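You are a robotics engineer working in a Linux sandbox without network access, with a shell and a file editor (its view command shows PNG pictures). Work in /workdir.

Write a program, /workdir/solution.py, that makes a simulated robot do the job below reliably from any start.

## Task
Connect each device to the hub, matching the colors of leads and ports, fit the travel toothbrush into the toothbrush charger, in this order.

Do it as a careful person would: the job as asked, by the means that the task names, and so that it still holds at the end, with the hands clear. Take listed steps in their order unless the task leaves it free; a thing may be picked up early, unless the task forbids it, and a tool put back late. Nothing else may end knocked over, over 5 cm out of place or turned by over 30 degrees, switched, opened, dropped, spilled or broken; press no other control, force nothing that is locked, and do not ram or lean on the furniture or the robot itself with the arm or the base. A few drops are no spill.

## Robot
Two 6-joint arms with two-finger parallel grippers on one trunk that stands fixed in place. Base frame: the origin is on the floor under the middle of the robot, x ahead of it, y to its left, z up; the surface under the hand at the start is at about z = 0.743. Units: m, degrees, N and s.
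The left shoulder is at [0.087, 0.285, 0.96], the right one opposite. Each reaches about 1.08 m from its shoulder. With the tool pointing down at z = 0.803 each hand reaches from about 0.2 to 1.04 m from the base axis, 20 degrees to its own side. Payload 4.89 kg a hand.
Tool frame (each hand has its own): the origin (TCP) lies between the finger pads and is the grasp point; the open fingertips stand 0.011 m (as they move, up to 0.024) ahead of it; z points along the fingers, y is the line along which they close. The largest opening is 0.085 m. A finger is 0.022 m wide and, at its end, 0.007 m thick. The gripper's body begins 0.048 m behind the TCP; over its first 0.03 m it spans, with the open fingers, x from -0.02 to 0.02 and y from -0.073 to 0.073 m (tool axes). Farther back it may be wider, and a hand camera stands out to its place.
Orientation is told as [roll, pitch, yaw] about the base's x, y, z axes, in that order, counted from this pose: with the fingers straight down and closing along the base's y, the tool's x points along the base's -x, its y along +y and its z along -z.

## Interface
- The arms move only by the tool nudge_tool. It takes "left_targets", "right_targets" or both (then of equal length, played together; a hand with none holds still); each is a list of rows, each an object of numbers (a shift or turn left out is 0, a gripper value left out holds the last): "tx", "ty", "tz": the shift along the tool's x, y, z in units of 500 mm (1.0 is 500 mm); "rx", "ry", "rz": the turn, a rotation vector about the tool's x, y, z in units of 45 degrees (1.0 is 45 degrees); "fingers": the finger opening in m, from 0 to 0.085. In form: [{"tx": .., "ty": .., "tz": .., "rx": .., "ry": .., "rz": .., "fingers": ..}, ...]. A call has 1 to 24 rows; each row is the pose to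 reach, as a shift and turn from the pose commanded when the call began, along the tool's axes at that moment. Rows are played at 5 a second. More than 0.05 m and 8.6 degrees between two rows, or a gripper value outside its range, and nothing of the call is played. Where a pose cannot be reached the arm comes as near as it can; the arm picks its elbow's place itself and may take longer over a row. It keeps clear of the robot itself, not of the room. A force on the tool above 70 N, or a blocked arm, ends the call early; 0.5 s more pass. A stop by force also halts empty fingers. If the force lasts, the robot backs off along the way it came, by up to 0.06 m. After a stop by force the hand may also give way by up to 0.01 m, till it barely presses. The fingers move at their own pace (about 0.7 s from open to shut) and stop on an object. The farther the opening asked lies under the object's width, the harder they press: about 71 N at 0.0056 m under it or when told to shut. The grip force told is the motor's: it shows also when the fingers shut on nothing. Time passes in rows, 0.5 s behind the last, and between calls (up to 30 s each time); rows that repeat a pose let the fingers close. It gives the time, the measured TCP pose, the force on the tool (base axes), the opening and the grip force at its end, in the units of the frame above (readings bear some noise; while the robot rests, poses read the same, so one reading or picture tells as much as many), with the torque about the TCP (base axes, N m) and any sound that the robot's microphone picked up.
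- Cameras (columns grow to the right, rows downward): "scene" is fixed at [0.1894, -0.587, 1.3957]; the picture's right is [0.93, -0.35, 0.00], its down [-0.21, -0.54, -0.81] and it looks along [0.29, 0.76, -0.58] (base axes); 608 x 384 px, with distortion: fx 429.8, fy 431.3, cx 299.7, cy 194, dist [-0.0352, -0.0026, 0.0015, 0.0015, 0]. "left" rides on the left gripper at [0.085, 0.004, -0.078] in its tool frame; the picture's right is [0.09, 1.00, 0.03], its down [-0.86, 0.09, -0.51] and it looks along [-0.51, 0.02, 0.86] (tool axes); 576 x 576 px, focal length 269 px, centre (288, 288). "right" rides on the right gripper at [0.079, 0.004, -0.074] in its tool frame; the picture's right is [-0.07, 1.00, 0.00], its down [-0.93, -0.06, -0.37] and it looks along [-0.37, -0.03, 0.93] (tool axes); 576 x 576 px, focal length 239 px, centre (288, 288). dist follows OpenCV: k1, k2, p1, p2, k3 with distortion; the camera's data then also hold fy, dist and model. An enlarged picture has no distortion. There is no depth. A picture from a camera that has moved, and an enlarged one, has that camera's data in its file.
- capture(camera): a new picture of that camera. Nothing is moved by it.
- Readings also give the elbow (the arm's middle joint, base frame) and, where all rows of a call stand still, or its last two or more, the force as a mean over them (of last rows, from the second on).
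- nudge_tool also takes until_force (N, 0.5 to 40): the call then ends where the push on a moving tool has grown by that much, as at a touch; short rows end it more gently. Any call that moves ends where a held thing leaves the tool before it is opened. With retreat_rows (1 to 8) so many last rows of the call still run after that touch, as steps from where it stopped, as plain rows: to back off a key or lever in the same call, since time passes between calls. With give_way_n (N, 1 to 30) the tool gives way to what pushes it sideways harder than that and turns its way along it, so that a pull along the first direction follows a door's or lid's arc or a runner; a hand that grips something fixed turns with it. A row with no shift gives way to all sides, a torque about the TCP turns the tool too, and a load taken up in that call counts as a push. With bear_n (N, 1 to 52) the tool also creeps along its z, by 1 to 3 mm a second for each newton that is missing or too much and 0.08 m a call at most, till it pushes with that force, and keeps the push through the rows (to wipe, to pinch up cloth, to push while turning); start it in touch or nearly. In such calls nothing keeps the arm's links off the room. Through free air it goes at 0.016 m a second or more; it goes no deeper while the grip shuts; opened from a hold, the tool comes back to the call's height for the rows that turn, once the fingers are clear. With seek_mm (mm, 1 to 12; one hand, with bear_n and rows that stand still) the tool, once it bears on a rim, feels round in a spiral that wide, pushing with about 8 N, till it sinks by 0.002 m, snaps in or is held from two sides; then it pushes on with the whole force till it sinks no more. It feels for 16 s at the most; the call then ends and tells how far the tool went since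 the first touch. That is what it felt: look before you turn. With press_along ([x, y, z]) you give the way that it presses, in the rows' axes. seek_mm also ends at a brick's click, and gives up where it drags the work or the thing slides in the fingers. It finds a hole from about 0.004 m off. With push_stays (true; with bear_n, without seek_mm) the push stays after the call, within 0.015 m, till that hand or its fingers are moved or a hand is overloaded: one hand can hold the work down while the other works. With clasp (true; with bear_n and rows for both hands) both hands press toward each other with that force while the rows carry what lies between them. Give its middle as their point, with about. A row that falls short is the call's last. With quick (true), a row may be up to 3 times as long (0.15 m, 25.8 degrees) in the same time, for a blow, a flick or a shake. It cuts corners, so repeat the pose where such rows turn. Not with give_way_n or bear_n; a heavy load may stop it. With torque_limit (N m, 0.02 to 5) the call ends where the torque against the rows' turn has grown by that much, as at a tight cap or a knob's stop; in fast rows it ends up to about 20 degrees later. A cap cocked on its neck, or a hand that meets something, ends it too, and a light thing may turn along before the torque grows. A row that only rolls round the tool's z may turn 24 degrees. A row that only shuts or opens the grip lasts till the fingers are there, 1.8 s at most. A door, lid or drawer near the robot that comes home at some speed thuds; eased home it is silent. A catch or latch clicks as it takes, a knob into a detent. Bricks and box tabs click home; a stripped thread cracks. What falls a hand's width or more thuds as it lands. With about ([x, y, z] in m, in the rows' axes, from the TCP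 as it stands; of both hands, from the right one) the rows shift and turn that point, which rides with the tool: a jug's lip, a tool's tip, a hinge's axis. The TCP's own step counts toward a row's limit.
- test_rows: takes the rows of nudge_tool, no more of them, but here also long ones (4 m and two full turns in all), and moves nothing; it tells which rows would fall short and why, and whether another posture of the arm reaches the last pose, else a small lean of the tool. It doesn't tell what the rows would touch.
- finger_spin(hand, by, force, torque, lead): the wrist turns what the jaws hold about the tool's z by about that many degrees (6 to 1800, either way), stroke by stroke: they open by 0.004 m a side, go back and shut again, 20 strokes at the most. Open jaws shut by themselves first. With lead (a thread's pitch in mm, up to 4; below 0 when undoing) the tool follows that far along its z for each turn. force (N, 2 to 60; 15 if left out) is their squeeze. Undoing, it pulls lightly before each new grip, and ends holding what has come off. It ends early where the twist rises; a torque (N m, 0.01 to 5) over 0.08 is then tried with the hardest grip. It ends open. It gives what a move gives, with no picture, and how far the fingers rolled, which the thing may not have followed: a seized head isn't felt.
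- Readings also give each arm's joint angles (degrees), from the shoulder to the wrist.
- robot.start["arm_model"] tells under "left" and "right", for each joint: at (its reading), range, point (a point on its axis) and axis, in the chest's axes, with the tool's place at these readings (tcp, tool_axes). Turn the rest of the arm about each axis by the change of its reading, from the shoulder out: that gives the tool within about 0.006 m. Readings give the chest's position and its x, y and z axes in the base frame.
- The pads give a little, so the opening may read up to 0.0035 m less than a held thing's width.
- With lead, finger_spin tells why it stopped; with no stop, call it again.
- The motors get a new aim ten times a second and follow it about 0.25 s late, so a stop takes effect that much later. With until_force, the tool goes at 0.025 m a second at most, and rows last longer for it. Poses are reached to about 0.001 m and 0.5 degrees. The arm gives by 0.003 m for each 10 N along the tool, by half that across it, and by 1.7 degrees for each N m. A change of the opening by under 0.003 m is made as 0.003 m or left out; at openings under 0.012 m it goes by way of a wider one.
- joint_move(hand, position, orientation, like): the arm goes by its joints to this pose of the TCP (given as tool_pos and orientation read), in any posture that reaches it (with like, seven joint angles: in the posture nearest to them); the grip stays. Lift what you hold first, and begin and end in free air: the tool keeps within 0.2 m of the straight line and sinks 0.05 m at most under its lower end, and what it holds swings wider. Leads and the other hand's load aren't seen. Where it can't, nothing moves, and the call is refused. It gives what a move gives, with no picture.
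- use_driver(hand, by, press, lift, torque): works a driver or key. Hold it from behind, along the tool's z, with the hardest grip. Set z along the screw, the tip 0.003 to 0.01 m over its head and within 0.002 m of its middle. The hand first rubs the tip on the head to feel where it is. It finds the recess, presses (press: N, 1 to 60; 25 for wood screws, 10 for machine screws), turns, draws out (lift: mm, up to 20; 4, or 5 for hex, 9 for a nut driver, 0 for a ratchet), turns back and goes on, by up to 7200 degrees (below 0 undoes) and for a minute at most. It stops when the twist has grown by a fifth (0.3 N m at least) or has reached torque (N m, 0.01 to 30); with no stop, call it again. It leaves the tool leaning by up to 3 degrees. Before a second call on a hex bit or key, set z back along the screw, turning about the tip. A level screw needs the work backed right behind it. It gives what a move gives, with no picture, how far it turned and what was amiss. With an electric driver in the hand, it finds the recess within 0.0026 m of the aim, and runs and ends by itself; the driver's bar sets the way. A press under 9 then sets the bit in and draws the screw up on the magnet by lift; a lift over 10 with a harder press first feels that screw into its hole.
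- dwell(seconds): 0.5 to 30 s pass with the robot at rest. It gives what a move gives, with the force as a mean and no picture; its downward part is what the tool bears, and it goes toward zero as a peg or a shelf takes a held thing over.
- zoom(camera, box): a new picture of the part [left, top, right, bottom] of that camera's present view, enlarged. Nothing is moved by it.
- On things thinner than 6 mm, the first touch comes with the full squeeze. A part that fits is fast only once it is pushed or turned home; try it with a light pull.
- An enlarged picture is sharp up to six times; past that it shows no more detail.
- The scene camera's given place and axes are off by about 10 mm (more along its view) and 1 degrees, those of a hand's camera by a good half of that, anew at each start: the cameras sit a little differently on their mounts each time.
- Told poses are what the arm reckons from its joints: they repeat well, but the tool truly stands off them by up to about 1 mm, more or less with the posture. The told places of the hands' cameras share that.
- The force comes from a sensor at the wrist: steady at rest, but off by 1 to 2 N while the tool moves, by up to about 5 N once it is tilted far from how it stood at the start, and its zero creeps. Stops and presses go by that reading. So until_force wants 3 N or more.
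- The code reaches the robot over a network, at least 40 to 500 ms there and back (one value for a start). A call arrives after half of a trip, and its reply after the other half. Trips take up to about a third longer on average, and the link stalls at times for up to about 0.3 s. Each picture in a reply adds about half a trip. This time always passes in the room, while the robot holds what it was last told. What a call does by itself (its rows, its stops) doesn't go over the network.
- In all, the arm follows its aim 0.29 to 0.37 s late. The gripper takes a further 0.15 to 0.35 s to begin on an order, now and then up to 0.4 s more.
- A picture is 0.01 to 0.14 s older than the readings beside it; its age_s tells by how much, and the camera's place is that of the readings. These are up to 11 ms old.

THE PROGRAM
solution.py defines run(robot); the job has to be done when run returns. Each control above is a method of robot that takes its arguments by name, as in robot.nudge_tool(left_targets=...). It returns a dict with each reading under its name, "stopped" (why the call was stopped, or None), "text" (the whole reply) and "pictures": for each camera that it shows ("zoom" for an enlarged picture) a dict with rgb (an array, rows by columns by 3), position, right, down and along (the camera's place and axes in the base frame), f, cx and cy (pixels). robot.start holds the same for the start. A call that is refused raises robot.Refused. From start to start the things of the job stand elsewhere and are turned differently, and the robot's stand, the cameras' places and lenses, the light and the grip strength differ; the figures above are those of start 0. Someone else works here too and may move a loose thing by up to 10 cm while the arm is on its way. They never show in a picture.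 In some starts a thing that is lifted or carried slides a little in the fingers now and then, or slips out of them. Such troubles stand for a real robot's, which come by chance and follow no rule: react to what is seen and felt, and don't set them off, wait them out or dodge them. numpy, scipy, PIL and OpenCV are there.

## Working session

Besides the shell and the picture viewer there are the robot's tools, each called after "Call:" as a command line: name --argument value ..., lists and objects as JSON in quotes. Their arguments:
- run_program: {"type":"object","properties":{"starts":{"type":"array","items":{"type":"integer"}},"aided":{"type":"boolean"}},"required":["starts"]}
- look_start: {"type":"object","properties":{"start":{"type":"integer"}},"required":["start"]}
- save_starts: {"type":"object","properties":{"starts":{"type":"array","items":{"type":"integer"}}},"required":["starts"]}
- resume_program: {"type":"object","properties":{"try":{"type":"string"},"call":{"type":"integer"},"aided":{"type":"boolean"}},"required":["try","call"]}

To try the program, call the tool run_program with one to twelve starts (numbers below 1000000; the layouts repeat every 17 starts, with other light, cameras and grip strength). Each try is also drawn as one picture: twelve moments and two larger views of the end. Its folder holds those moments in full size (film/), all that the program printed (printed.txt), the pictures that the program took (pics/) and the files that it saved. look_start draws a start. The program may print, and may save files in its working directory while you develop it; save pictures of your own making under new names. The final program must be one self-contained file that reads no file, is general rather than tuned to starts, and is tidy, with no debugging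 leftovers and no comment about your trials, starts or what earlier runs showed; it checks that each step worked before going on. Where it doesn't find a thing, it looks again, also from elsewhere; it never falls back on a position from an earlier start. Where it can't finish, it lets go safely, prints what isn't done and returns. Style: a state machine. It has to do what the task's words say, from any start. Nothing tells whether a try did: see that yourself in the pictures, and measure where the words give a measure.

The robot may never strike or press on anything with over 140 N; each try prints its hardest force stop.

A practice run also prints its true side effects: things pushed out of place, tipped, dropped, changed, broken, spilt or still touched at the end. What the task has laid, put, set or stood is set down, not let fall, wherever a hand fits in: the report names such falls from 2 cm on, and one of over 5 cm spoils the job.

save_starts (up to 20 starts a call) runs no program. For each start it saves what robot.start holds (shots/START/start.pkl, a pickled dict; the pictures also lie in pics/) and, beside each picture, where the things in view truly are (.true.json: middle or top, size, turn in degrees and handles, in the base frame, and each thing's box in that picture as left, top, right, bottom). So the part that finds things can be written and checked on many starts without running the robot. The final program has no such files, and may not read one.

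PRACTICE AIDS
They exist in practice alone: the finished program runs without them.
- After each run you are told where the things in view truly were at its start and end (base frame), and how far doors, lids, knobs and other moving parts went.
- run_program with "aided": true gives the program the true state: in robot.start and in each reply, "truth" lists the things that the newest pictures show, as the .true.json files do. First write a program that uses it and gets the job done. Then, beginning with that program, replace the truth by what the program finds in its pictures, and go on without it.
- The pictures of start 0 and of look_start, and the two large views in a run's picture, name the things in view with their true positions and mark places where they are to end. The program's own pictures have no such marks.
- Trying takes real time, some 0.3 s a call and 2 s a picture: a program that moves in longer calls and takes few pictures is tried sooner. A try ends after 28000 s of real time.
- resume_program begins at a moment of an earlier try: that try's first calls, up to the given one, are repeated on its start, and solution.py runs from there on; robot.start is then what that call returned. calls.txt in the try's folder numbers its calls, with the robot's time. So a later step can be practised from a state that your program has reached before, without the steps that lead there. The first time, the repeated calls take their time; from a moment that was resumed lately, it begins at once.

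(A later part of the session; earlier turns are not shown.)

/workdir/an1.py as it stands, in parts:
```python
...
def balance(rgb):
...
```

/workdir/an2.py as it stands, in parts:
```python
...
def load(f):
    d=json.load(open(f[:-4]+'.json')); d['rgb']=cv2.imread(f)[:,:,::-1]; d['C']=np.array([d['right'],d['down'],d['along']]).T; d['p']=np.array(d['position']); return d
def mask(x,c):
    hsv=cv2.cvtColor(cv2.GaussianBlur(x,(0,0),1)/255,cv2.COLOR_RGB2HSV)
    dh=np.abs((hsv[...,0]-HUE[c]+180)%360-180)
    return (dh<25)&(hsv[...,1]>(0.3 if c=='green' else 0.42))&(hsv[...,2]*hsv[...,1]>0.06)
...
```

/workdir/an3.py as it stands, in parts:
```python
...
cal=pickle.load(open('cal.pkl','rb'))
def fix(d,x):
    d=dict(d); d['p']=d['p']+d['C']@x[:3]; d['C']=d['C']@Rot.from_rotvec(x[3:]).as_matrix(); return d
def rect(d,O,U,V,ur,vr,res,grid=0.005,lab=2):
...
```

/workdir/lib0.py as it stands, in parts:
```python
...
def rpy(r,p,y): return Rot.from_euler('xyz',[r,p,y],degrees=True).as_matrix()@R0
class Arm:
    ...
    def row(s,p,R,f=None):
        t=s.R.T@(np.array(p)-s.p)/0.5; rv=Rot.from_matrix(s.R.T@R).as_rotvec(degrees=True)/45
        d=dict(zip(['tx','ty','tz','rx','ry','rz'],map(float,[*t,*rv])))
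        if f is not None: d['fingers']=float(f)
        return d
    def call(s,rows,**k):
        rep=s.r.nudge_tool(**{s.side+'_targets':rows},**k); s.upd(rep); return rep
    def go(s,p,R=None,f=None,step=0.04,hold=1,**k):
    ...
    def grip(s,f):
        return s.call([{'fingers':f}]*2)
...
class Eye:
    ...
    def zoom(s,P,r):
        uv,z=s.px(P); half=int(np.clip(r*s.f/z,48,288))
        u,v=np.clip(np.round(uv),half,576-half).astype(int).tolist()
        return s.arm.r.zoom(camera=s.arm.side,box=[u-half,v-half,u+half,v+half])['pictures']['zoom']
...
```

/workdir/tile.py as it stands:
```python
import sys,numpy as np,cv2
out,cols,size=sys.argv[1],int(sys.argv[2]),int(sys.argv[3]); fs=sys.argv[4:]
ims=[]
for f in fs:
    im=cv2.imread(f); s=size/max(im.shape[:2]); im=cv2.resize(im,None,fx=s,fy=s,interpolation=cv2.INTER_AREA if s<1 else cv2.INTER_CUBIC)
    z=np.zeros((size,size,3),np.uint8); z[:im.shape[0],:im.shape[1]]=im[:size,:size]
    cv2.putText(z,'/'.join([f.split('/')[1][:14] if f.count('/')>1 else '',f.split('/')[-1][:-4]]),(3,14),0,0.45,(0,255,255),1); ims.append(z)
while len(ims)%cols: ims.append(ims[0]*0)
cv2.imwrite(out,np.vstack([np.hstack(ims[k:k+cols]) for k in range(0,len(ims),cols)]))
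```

Call:
run_program --starts '[16]' --aided true

```text
start 16: the program ran to its end; ended at 45 s after 27 calls; force stops 0; side effects: none; picture: runs/006_start16/film.png
truly, at the start (base frame, m): green lead middle [0.344, 0.272, 0.733]; green flat plug middle [0.486, 0.33, 0.738], turned -101.0 degrees; green round plug middle [0.412, 0.133, 0.738], turned -124.0 degrees; orange lead middle [0.319, -0.321, 0.733]; orange flat plug middle [0.412, -0.281, 0.738], turned -136.0 degrees; orange round plug middle [0.444, -0.439, 0.738], turned -113.0 degrees; blue lead middle [0.299, -0.021, 0.733]; blue flat plug middle [0.414, 0.092, 0.738], turned -68.0 degrees; blue round plug middle [0.421, -0.083, 0.738], turned -84.0 degrees; travel toothbrush middle [0.589, -0.395, 0.821], turned -91.0 degrees; toothbrush charger top [0.555, 0.117, 0.78], turned -92.0 degrees
truly, at the end (base frame, m): green lead middle [0.344, 0.272, 0.733]; green flat plug middle [0.486, 0.33, 0.738], turned -101.0 degrees; green round plug middle [0.412, 0.133, 0.738], turned -124.0 degrees; orange lead middle [0.319, -0.321, 0.733]; orange flat plug middle [0.412, -0.281, 0.738], turned -136.0 degrees; orange round plug middle [0.444, -0.439, 0.738], turned -113.0 degrees; blue lead middle [0.299, -0.021, 0.733]; blue flat plug middle [0.414, 0.092, 0.738], turned -68.0 degrees; blue round plug middle [0.421, -0.083, 0.738], turned -84.0 degrees; travel toothbrush middle [0.589, -0.395, 0.821], turned -91.0 degrees; toothbrush charger top [0.555, 0.117, 0.78], turned -92.0 degrees
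 [0.5501, 0.3, 1.0301]
left_orientation: [0.0, -0.1, -90.0]
left_ft_force: [0.2, 0.0, -0.2]
left_mean force: [-0.18, -0.18, -0.07]
left_moment: [0.01, 0.03, 0.02]
left_grip_width: 0.0853
left_finger_force: 0.1
left_joint angles: [-1.7, 1.5, 0.0, 105.3, 106.7, 89.9, -91.7]
left_elbow: [0.0709, 0.4131, 1.3851]
right_tool_pos: [0.549, -0.2492, 1.1997]
right_orientation: [-0.6, -64.7, 90.6]
right_ft_force: [0.3, -0.9, 0.1]
right_mean force: [0.31, -0.63, 0.13]
right_moment: [0.04, -0.02, 0.03]
right_grip_width: 0.0853
right_finger_force: 0.0
right_joint angles: [-21.5, 0.2, 0.0, 92.9, 55.5, 32.6, -132.7]
right_elbow: [0.0642, -0.414, 1.385]
left joints allow a turn about the tool's z of: [80.0, -260.0]
chest position: [0.0001, -0.0002, 0.9599]
chest axes: [[1.0, 0.0, 0.0], [0.0, 1.0, 0.0], [0.0, 0.0, 1.0]]
time_s: 38.0
left_tool_pos: [0.5501, 0.3001, 1.0301]
left_orientation: [0.0, -0.1, -90.0]
left_ft_force: [0.0, -0.2, -0.2]
left_mean force: [-0.15, -0.04, -0.01]
left_moment: [0.05, -0.01, 0.01]
left_grip_width: 0.0325
left_finger_force: 0.1
left_joint angles: [-1.7, 1.5, 0.0, 105.3, 106.7, 89.9, -91.7]
left_elbow: [0.0709, 0.4131, 1.3851]
right_tool_pos: [0.549, -0.2492, 1.1997]
right_orientation: [-0.6, -64.7, 90.6]
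right_ft_force: [0.2, -0.7, 0.1]
right_mean force: [0.33, -0.63, 0.16]
right_moment: [0.02, -0.03, 0.01]
right_grip_width: 0.0853
right_finger_force: 0.0
right_joint angles: [-21.5, 0.2, 0.0, 92.9, 55.5, 32.6, -132.7]
right_elbow: [0.0642, -0.414, 1.385]
left joints allow a turn about the tool's z of: [80.0, -260.0]
chest position: [0.0001, -0.0002, 0.9599]
chest axes: [[1.0, 0.0, 0.0], [0.0, 1.0, 0.0], [0.0, 0.0, 1.0]]
time_s: 41.7
left_tool_pos: [0.5501, 0.3, 1.0301]
left_orientation: [0.0, -0.1, -90.0]
left_ft_force: [-0.1, 0.1, 0.1]
left_mean force: [-0.21, -0.01, 0.08]
left_moment: [0.0, -0.02, 0.01]
left_grip_width: 0.0133
left_finger_force: 0.0
left_joint angles: [-1.7, 1.5, 0.0, 105.3, 106.7, 89.9, -91.7]
left_elbow: [0.0709, 0.4131, 1.3851]
right_tool_pos: [0.549, -0.2492, 1.1997]
right_orientation: [-0.6, -64.7, 90.6]
right_ft_force: [0.4, -0.9, 0.2]
right_mean force: [0.33, -0.62, 0.15]
right_moment: [0.02, -0.01, 0.03]
right_grip_width: 0.0853
right_finger_force: 0.1
right_joint angles: [-21.5, 0.2, 0.0, 92.9, 55.5, 32.6, -132.7]
right_elbow: [0.0642, -0.414, 1.385]
left joints allow a turn about the tool's z of: [80.0, -260.0]
chest position: [0.0001, -0.0002, 0.9599]
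chest axes: [[1.0, 0.0, 0.0], [0.0, 1.0, 0.0], [0.0, 0.0, 1.0]]
```

```bash
cd /workdir; cat > an4.py <<'E'
from an3 import *
fs=sorted(glob.glob('runs/006_start16/pics/*_zoom.png')); print(len(fs))
D=lambda i:fix(load(fs[i]),cal[16,'L' if i<2 else 'R'])
X,Y,Z=np.eye(3); O=np.array([0.55,0.3,1.03])
top=np.hstack([rect(D(i),O,X,Z,(-.17,.11) if i==6 else (-.1,.1),(-.04,.32),5.4e-4,0.01,4) for i in (6,8,9,10)])
bot=np.hstack([rect(D(7),O-Y*0.045,X,Z,(-.04,.04),(-.03,.06),2e-4),rect(D(11),O-Y*0.011,X,Z,(-.04,.04),(-.03,.06),2e-4)])
z=np.zeros((bot.shape[0],top.shape[1],3),np.uint8); z[:,:bot.shape[1]]=bot
cv2.imwrite('v/t.png',np.vstack([top,z]))
a=np.radians(-2.15); n=np.array([np.cos(a),np.sin(a),0]); l=np.array([-n[1],n[0],0]); s=1.021
ch=np.array([519.83,118.93,731.9])/1e3
for i,c in ((0,'orange'),(2,'blue')):
    d=D(i); x,_=balance(d['rgb']); m=mask(x,c).astype(np.uint8); k,lab,st,ce=cv2.connectedComponentsWithStats(m)
    for j in range(1,k):
        if st[j,4]>200:
            r=d['C']@np.r_[(ce[j]+.5-[d['cx'],d['cy']])/d['f'],1]; P=d['p']+r*((ch-d['p'])@n)/(r@n); print(c,(P-ch)@l,P[2]-ch[2])
E
python3 an4.py
```

```text
12
orange 0.13016653336727826 0.010295969037287467
orange 0.1300984684187734 0.14661704899844197
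blue -0.22829966621066608 0.010918442955602958
blue -0.3599885555738437 0.011272084733949472
```

View /workdir/v/t.png

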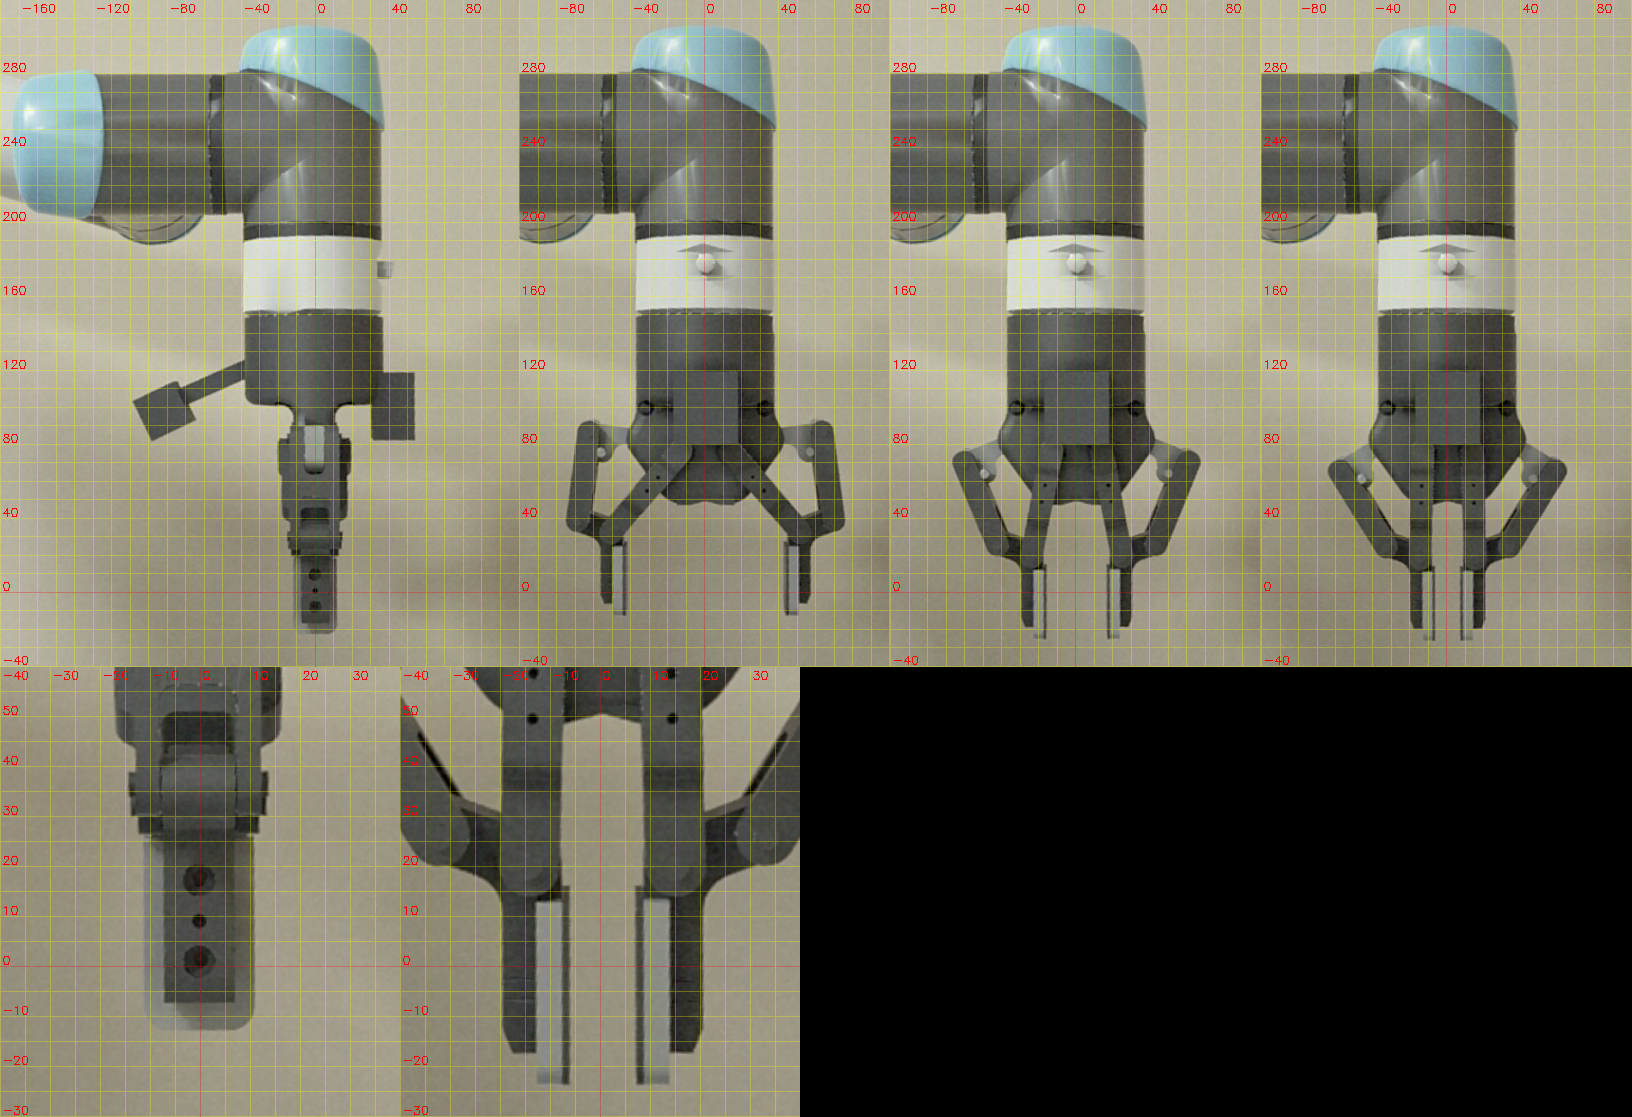

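```bash
cd /workdir; cat >> an4.py <<'E'
fl=ch+0.1302*l; mi=ch-0.36*l; tb=np.array([0.589,-0.395,0.7319])
K=dict(res=4e-4,grid=0.01,lab=2)
r1=[rect(D(0),fl+0.03*n,l*s,Z*s,(-.06,.06),(-.02,.22),**K),rect(D(1),fl,n*s,Z*s,(-.03,.09),(-.02,.22),**K),rect(D(2),mi+0.03*n,l*s,Z*s,(-.06,.06),(-.02,.22),**K),rect(D(4),mi,n*s,Z*s,(-.03,.09),(-.02,.22),**K),rect(D(5),ch,n*s,Z*s,(-.03,.09),(-.02,.22),**K)]
d=D(3); v=tb-d['p']; v[2]=0; v/=np.linalg.norm(v)
r1.append(rect(d,tb,np.cross(Z,v)*s,Z*s,(-.04,.04),(-.02,.22),**K))
cv2.imwrite('v/t.png',np.hstack(r1))
E
python3 an4.py >/dev/null
```

```text
(no output)
```

View /workdir/v/t.png

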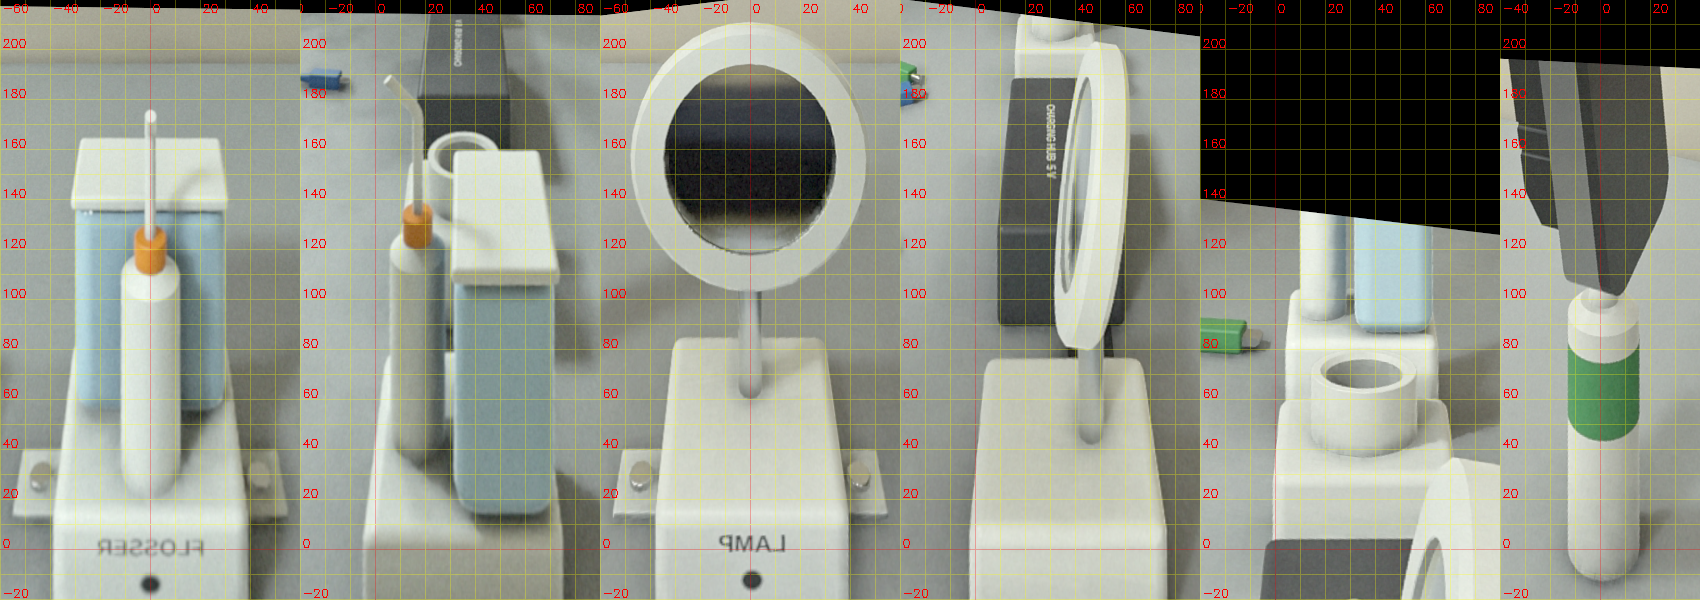

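```bash
cd /workdir; cat lib0.py > solution.py; cat >> solution.py <<'E'
Z=np.array([0,0,1.])
def hd(y): return np.array([np.cos(np.radians(y)),np.sin(np.radians(y)),0])
def run(robot):
    L=Arm(robot,'left'); R=Arm(robot,'right'); EL=Eye(L); ER=Eye(R)
    def truth(): 
        return {t['name']:t for t in robot.capture(camera='scene')['truth']}
    ya=-2.15; n=hd(ya); l=hd(ya+90); tz=0.7319
    ch=np.array([519.83,118.93,757.5])/1e3; hub=np.array([513.83,-56,757.5])/1e3
    ports={'green flat':hub,'orange flat':hub+l*0.0513,'blue flat':hub-l*0.0513,'green round':ch,'orange round':ch+0.1302*l,'blue round':ch-0.36*l}
    def extra(rep): return [x for x in rep['text'].split('\n') if not x.startswith(('left','right','chest','time'))]
    def do(A,E,name,mode):
        t=truth()[name+' plug']; y=(t['yaw']+90+180)%360-180; print(name,t)
        c=np.array(t['centre'])+hd(y)*0.0005; c[2]=tz+0.0066
        Rg=rpy(0,-25,y); p=c-hd(y)*0.002+Z*0.0-Rg@np.array([0,0,0.024])+hd(y)*0.001; p[2]=tz+0.0012+0.024*np.cos(np.radians(25))+0.011*np.sin(np.radians(25))
        A.go([p[0]-0.05,p[1],0.98],Rg,f=0.035); A.go(p+Z*0.06-n*0.02,Rg); A.go(p+Z*0.02,Rg); A.go(p,Rg,step=0.008,hold=2); print(' down',A.F); A.grip(0); print(' grip',A.w,A.F,A.rep[A.side+'_finger_force'])
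        rel=A.R.T@(c-A.p); E.zoom(c,0.03)
        A.go(A.p+Z*0.06-n*0.02,step=0.02)
        Rp=rpy(0,-25,ya); goal=ports[name]-n*0.0143-Rp@rel
        A.go(goal-n*0.05+Z*0.04,Rp,step=0.02); A.go(goal-n*0.02,Rp,step=0.01);A.go(goal-n*0.013,Rp,step=0.01,hold=2); E.zoom(A.p+A.R@rel,0.03)
        print(' before',truth()[name+' plug'],A.F)
        if mode=='steps':
            for k in range(22):
                A.call([A.row(A.p+n*0.001,A.R)]); print('  ',k,np.round((A.p-goal)*1e3,1),A.F,A.rep[A.side+'_orientation'],extra(A.rep))
                if np.linalg.norm(A.F)>45: break
        elif mode=='until':
            for f in (4,30):
                A.go(goal+n*0.008,Rp,step=0.001,until_force=f,hold=0); print('  ',np.round((A.p-goal)*1e3,1),A.F,extra(A.rep),A.rep['stopped'])
            A.call([{'tx':0}]); print('  ',np.round((A.p-goal)*1e3,1),A.F,extra(A.rep))
        else:
            A.go(A.p+l*0.002+Z*0.002)
            A.call([{'tx':0}]*3,bear_n=35,seek_mm=5,press_along=(A.R.T@n).tolist()); print('  ',np.round((A.p-goal)*1e3,1),A.F,extra(A.rep),A.rep['stopped'],A.rep['time_s'])
        A.grip(0.03); print('  ',np.round((A.p-goal)*1e3,1),A.F,extra(A.rep))
        A.go(A.p-A.R[:,2]*0.06); E.zoom(ports[name],0.03)
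        print(' after',truth()[name+' plug'],ports[name])
    do(L,EL,'green flat','steps'); do(L,EL,'green round','steps'); do(L,EL,'blue flat','until')
    L.go([0.42,0.1,1.0]); L.go([0.45,0.35,1.05],rpy(0,0,0))
    do(R,ER,'blue round','seek'); do(R,ER,'orange flat','seek')
    R.go([0.42,-0.1,1.0]); R.go([0.45,-0.35,1.05],rpy(0,0,0))
E
```

```text
(no output)
```

Call:
run_program --starts '[16]' --aided true

```text
start 16: the program ran to its end; ended at 209 s after 140 calls; force stops 0; side effects: none; picture: runs/007_start16/film.png
truly, at the start (base frame, m): green lead middle [0.344, 0.272, 0.733]; green flat plug middle [0.486, 0.33, 0.738], turned -101.0 degrees; green round plug middle [0.412, 0.133, 0.738], turned -124.0 degrees; orange lead middle [0.319, -0.321, 0.733]; orange flat plug middle [0.412, -0.281, 0.738], turned -136.0 degrees; orange round plug middle [0.444, -0.439, 0.738], turned -113.0 degrees; blue lead middle [0.299, -0.021, 0.733]; blue flat plug middle [0.414, 0.092, 0.738], turned -68.0 degrees; blue round plug middle [0.421, -0.083, 0.738], turned -84.0 degrees; travel toothbrush middle [0.589, -0.395, 0.821], turned -91.0 degrees; toothbrush charger top [0.555, 0.117, 0.78], turned -92.0 degrees
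truly, at the end (base frame, m): green lead middle [0.44, 0.08, 0.75]; green flat plug middle [0.498, -0.056, 0.758], turned -92.0 degrees; green round plug middle [0.505, 0.119, 0.758], turned -91.0 degrees; orange lead middle [0.388, -0.159, 0.748]; orange flat plug middle [0.496, -0.005, 0.758], turned -92.0 degrees; orange round plug middle [0.433, -0.371, 0.738], turned -155.0 degrees; blue lead middle [0.38, -0.159, 0.75]; blue flat plug middle [0.494, -0.107, 0.758], turned -91.0 degrees; blue round plug middle [0.491, -0.241, 0.758], turned -92.0 degrees; travel toothbrush middle [0.589, -0.395, 0.821], turned -91.0 degrees; toothbrush charger top [0.555, 0.117, 0.78], turned -92.0 degrees
 got"] stopped in row 5 (left hand): the force on the tool changed by as much as was asked; the commanded pose now lies on the row's line, as far along as the tool got
   [-0.3 -0.7  1.2] [-23.9   4.2   9. ] ['heard: snap'] None
   [-0.3 -0.7  1.1] [-23.9   4.2   8.8] []
   [ 0.7 -0.6  1.2] [-0.3  0.6 -0.4] []
 after {'name': 'blue flat plug', 'centre': [0.497, -0.107, 0.758], 'size': [0.017, 0.013, 0.048], 'yaw': -92.0, 'tilt': 90, 'foot_top_z': [0.751, 0.765]} [ 0.51190544 -0.10726389  0.7575    ]
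blue round {'name': 'blue round plug', 'centre': [0.417, -0.086, 0.738], 'size': [0.013, 0.013, 0.049], 'yaw': -60.0, 'tilt': 90, 'foot_top_z': [0.731, 0.744]}
 down [0.9 0.5 1.5]
 grip 0.0136 [ 2.1 -0.2  0.5] 68.5
 before {'name': 'blue round plug', 'centre': [0.48, -0.241, 0.757], 'size': [0.013, 0.013, 0.049], 'yaw': -93.0, 'tilt': 91, 'foot_top_z': [0.75, 0.765]} [ 0.6 -0.3  0.8]
   [1.2 0.2 2.9] [-3.5  1.5  0.6] ['the right tool went since the first touch: [0.0094, -0.0012, 0.0019]', 'heard: snap', 'stopped in row 3 (right hand): it sank and bears again, or is held from two sides; the commanded pose is now the measured one'] stopped in row 3 (right hand): it sank and bears again, or is held from two sides; the commanded pose is now the measured one 168.1
   [1.5 0.1 2.1] [0.7 0.5 0.1] []
 after {'name': 'blue round plug', 'centre': [0.491, -0.241, 0.759], 'size': [0.013, 0.013, 0.049], 'yaw': -92.0, 'tilt': 87, 'foot_top_z': [0.751, 0.767]} [ 0.50632432 -0.24081657  0.7575    ]
orange flat {'name': 'orange flat plug', 'centre': [0.412, -0.281, 0.738], 'size': [0.017, 0.013, 0.048], 'yaw': -136.0, 'tilt': 90, 'foot_top_z': [0.731, 0.744]}
 down [ 0.6 -0.5  0.7]
 grip 0.017 [ 0.8 -0.5  0.8] 68.1
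 before {'name': 'orange flat plug', 'centre': [0.487, -0.005, 0.757], 'size': [0.017, 0.013, 0.048], 'yaw': -92.0, 'tilt': 90, 'foot_top_z': [0.75, 0.764]} [0.7 0.4 0.2]
   [-1.1  0.8  4.6] [-2.2 -0.6  2.4] ['the right tool went since the first touch: [0.0072, -0.0012, 0.0034]', 'stopped in row 3 (right hand): it sank and bears again, or is held from two sides; the commanded pose is now the measured one'] stopped in row 3 (right hand): it sank and bears again, or is held from two sides; the commanded pose is now the measured one 200.1
   [-0.8  0.9  4.4] [ 1.  -0.4  0.2] []
 after {'name': 'orange flat plug', 'centre': [0.496, -0.005, 0.758], 'size': [0.017, 0.013, 0.048], 'yaw': -92.0, 'tilt': 88, 'foot_top_z': [0.751, 0.766]} [ 0.51575456 -0.00473611  0.7575    ]
```

```bash
cd /workdir; head -62 runs/007_start16/printed.txt | cut -c1-150 | sed "s/'size.*'yaw/yaw/"; python3 tile.py v/t.png 6 300 $(ls runs/007_start16/pics/*_zoom.png | head -6) $(ls runs/007_start16/pics/*_zoom.png | tail -6)
```

```text
green flat {'name': 'green flat plug', 'centre': [0.486, 0.33, 0.738], yaw': -101.0, 'tilt': 90, 'foot_top_z': [0.731,
 down [ 0.3 -0.3 -0.1]
 grip 0.017 [ 0.6 -0.4 -0.1] 68.9
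 before {'name': 'green flat plug', 'centre': [0.486, -0.056, 0.757], yaw': -92.0, 'tilt': 90, 'foot_top_z': [0.75, 0.
   0 [-11.5   0.1   0.2] [ 0.1 -0.5 -0.3] [0.1, -24.9, -1.9] []
   1 [-10.6   0.1  -0. ] [-0.3 -0.6 -0.6] [0.1, -24.9, -1.9] []
   2 [-9.8 -0.   0.9] [-0.8  0.1  1.2] [0.0, -25.2, -1.9] []
   3 [-9.5 -0.   0.8] [-2.   0.3  2.4] [0.0, -25.2, -1.9] []
   4 [-8.8 -0.2  0.8] [-3.8  0.1  2.5] [0.1, -25.1, -1.9] []
   5 [-8.3 -0.3  0.8] [-4.2  0.2  2.6] [0.1, -25.1, -1.9] []
   6 [-8.3 -0.3  0.8] [-4.9  0.1  2.7] [0.1, -25.0, -1.9] []
   7 [-7.4 -0.4  1. ] [-6.7  1.2  3.2] [0.1, -25.0, -2.0] []
   8 [-7.3 -0.4  1.1] [-9.8  0.8  3.9] [0.1, -24.8, -2.0] []
   9 [-6.2 -0.2  1. ] [-10.    0.9   3.9] [0.2, -24.8, -2.0] []
   10 [-6.1 -0.2  1. ] [-9.3  1.   3.8] [0.2, -24.8, -2.0] []
   11 [-6.1 -0.2  1.1] [-12.    0.8   4.3] [0.2, -24.7, -2.1] []
   12 [-6.  -0.2  1.1] [-14.9   1.1   4.6] [0.2, -24.6, -2.1] []
   13 [-4.3 -0.2  1.2] [-11.5   0.3   3.6] [0.2, -24.6, -2.1] []
   14 [-1.6 -0.3  1.2] [-9.8  0.6  4.8] [0.2, -24.8, -2.0] ['heard: snap']
   15 [-1.5 -0.3  1.2] [-12.2   0.8   4.4] [0.2, -24.7, -2.1] []
   16 [-1.4 -0.3  1.3] [-15.2   1.    4.9] [0.2, -24.6, -2.1] []
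   17 [-1.3 -0.3  1.4] [-18.2   1.5   4.9] [0.2, -24.4, -2.1] []
   18 [-1.3 -0.3  1.5] [-21.    1.6   5. ] [0.2, -24.3, -2.1] []
   19 [-1.2 -0.3  1.5] [-21.    2.    5.1] [0.2, -24.3, -2.1] []
   20 [-1.1 -0.3  1.5] [-23.6   2.1   5.6] [0.3, -24.1, -2.2] []
   21 [-0.3 -0.3  1.3] [-24.9   2.3   5.2] [0.3, -24.1, -2.2] []
   [ 0.6 -0.2  1.4] [-0.4 -0.3 -0.1] []
 after {'name': 'green flat plug', 'centre': [0.498, -0.056, 0.758], yaw': -92.0, 'tilt': 90, 'foot_top_z': [0.751, 0.
green round {'name': 'green round plug', 'centre': [0.396, 0.108, 0.738], yaw': -65.0, 'tilt': 90, 'foot_top_z': [0.73
 down [-0.7 -1.8 16.8]
 grip 0.0133 [-2.3 -4.7 15.7] 68.9
 before {'name': 'green round plug', 'centre': [0.493, 0.116, 0.758], yaw': -92.0, 'tilt': 90, 'foot_top_z': [0.751, 0
   0 [-11.9   0.1   0.8] [-0.3  0.3 -1. ] [0.1, -25.0, -1.9] []
   1 [-11.    0.1   0.9] [-1.2  0.6 -0.6] [0.1, -25.0, -1.9] []
   2 [-10.5   0.1   0.8] [-2.6  0.6 -0.8] [0.1, -25.0, -1.9] []
   3 [-10.2   0.1   0.6] [-4.4  1.   0. ] [0.1, -24.9, -1.9] []
   4 [-9.8  0.4  0.6] [-6.9  3.5  0.3] [0.3, -24.7, -1.8] []
   5 [-9.8  0.4  0.6] [-10.4   3.5   1.3] [0.3, -24.6, -1.8] []
   6 [-9.1  0.9  0.7] [-12.    4.3   1.2] [0.4, -24.4, -1.8] []
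   7 [-9.   1.1  0.7] [-12.8   3.9   1.4] [0.3, -24.4, -1.8] []
   8 [-8.6  1.4  0.9] [-15.2   3.7   2.3] [0.4, -24.3, -1.8] []
   9 [-8.8  1.4  1. ] [-18.4   5.7   3.5] [0.5, -24.1, -1.8] []
   10 [-8.6  1.4  1.1] [-21.3   6.5   4.3] [0.6, -23.9, -1.8] []
   11 [-4.7  1.6  1.3] [-14.6   7.2   1.7] [0.6, -24.2, -1.6] []
   12 [-4.7  1.6  1.3] [-14.7   6.7   2. ] [0.6, -24.3, -1.6] []
   13 [-3.8  1.7  1.2] [-17.1   6.4   4.8] [0.6, -24.4, -1.7] []
   14 [-2.7  1.7  1.4] [-16.4   6.1   3.9] [0.5, -24.3, -1.7] []
   15 [-2.6  1.7  1.4] [-16.3   6.2   4.2] [0.5, -24.3, -1.7] []
   16 [-1.2  1.8  1.2] [-16.2   5.8   4.2] [0.5, -24.3, -1.7] ['heard: snap']
   17 [-0.8  1.8  1.3] [-18.2   5.8   2.8] [0.5, -24.1, -1.7] []
   18 [-0.4  1.7  1.5] [-21.7   8.9   5.5] [0.7, -24.1, -1.8] []
   19 [-0.3  1.8  1.6] [-24.8   6.9   3.4] [0.7, -24.0, -2.0] []
   20 [-0.2  1.9  1.7] [-25.    7.3   3.4] [0.6, -23.9, -2.0] []
   21 [-0.2  1.8  1.6] [-28.3   9.6   6.1] [0.7, -23.9, -2.0] []
   [-0.2  1.8  1.7] [-0.9  0.  -0.4] []
 after {'name': 'green round plug', 'centre': [0.505, 0.119, 0.758], yaw': -91.0, 'tilt': 89, 'foot_top_z': [0.751, 0.
blue flat {'name': 'blue flat plug', 'centre': [0.417, 0.096, 0.738], yaw': -71.0, 'tilt': 90, 'foot_top_z': [0.731, 0
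 down [-0.2 -0.3  0.7]
 grip 0.017 [-0.2 -0.2  0.5] 68.0
 before {'name': 'blue flat plug', 'centre': [0.485, -0.106, 0.756], yaw': -92.0, 'tilt': 90, 'foot_top_z': [0.75, 0.7
   [-9.4  0.1  0.9] [0.  0.2 1.3] ["stopped in row 5 (left hand): the force on the tool changed by as much as was asked; the commanded pose now lies o
   [-0.3 -0.7  1.2] [-23.9   4.2   9. ] ['heard: snap'] None
```

View /workdir/v/t.png

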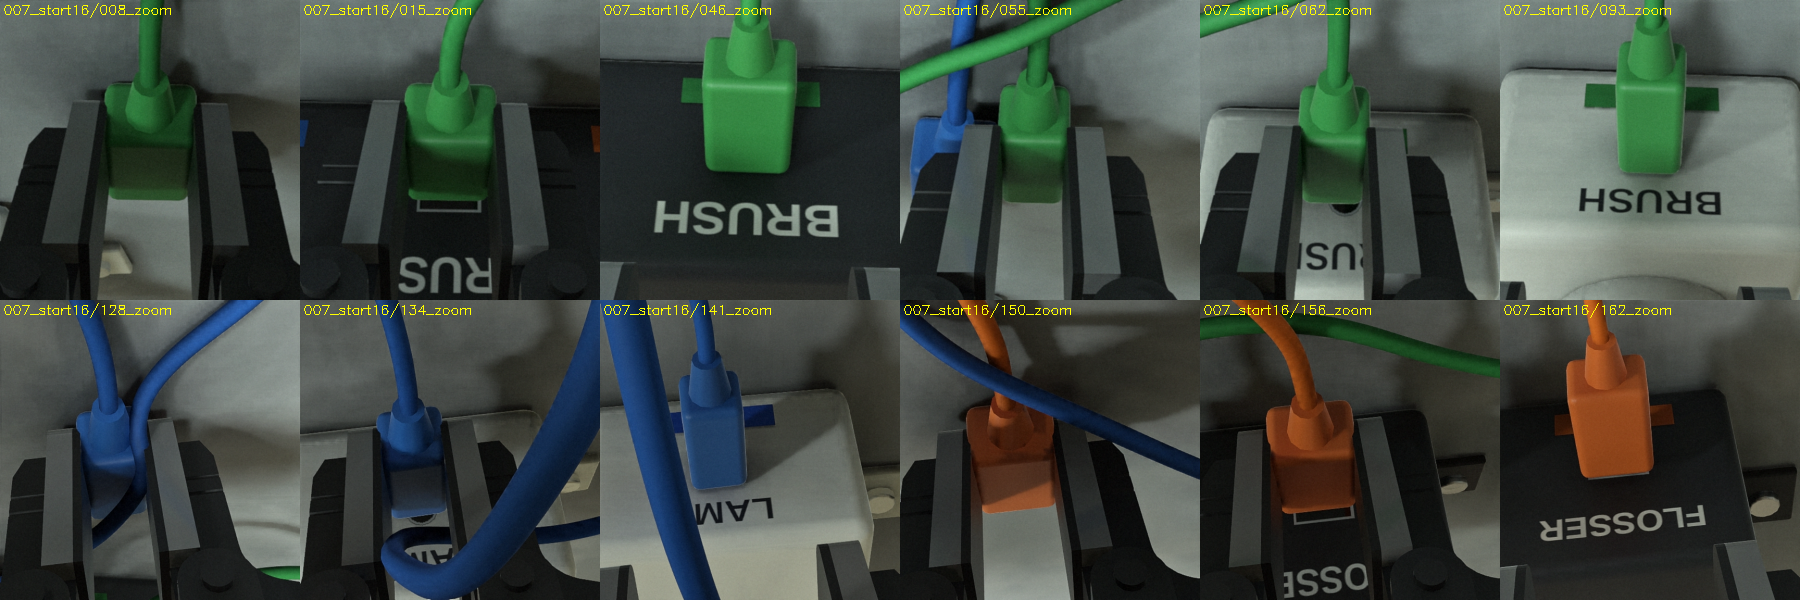

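View /workdir/runs/007_start16/film.png

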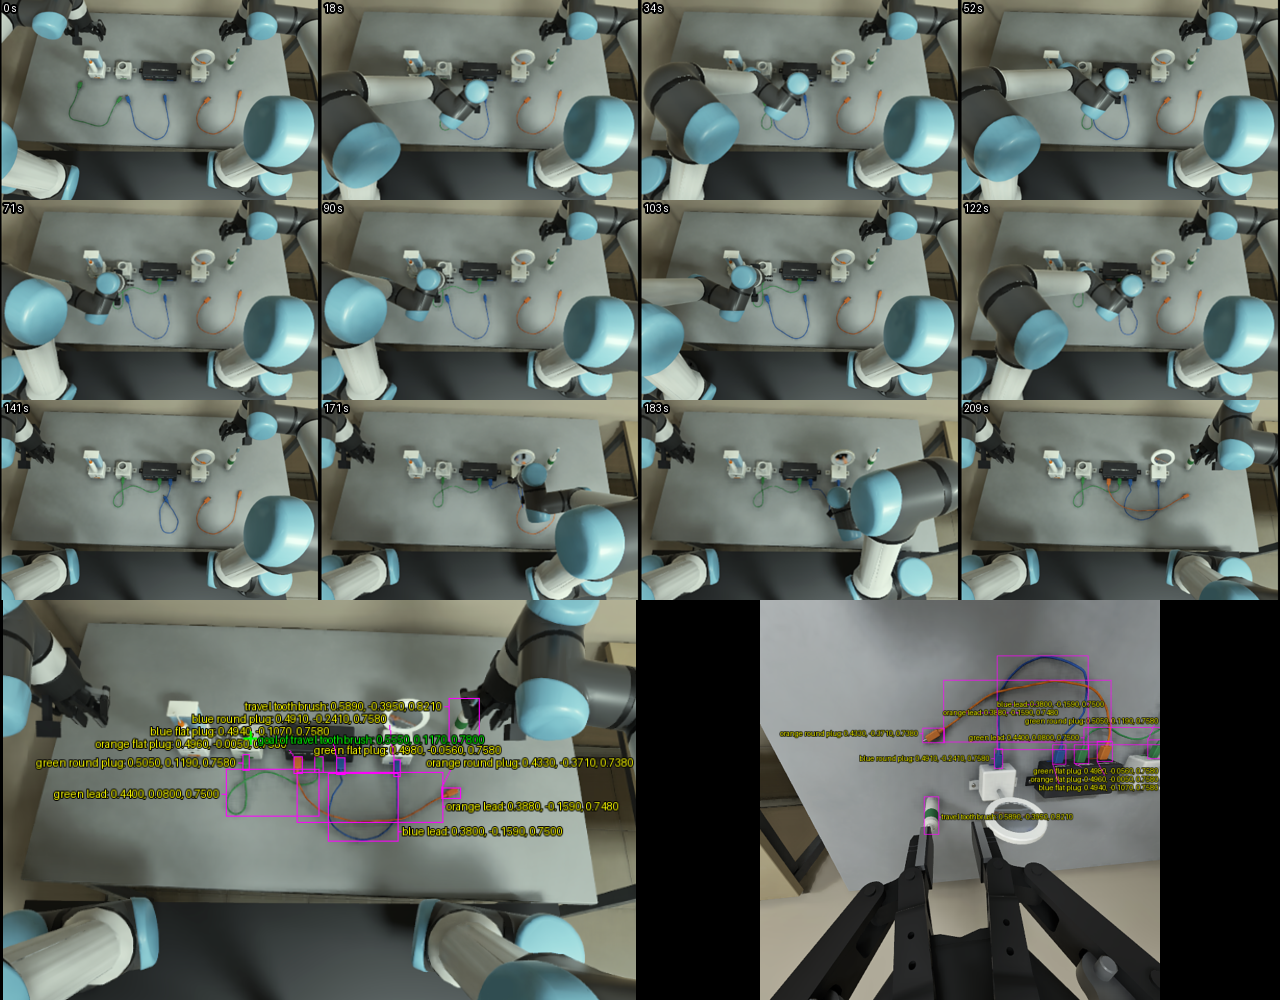

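```bash
cd /workdir; cat > an5.py <<'E'
import pickle,numpy as np,cv2,json
ims=[]
for i in [0,2,5,7,9,12,13,14,16]:
    s=pickle.load(open(f'shots/{i}/start.pkl','rb')); T={}
    for c in ['scene','left','right']:
        for t in json.load(open(f'shots/{i}/pics/000_{c}.true.json'))['things']: T[t['name']]=t
    c=np.array(T['toothbrush charger']['top']); a=np.radians(T['toothbrush charger']['yaw']+90); n=np.array([np.cos(a),np.sin(a),0]); l=np.array([-n[1],n[0],0])
    O=c-0.035*n-0.175*l; O[2]=T['travel toothbrush']['foot_top_z'][0]
    u=np.arange(0.9,-0.9,-0.003); v=np.arange(0.55,-0.5,-0.003); P=O+u[None,:,None]*l+v[:,None,None]*n
    p=s['pictures']['scene']; d=P-p['position']; z=d@p['along']; x=d@p['right']/z; y=d@p['down']/z; r2=x*x+y*y; k=1+p['dist'][0]*r2
    im=cv2.remap(p['rgb'][:,:,::-1].copy(),(p['cx']+p['f']*x*k).astype('f4'),(p['cy']+p['f']*y*k).astype('f4'),1); im[(z<0)|(r2>1.5)]=0
    for g in np.arange(-0.8,0.81,0.1):
        cv2.line(im,(int((0.9-g)/0.003),0),(int((0.9-g)/0.003),12 if abs(g)>1e-6 else 400),(0,255,255)); cv2.line(im,(0,int((0.55-g)/0.003)),(600 if abs(g+0.3)<1e-6 or abs(g-.4)<1e-6 else 12,int((0.55-g)/0.003)),(0,255,255))
    cv2.putText(im,str(i),(20,40),0,1,(0,255,255),2); ims.append(im)
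cv2.imwrite('v/t.png',np.vstack([np.hstack(ims[k:k+3]) for k in (0,3,6)]))
E
python3 an5.py
```

```text
(no output)
```

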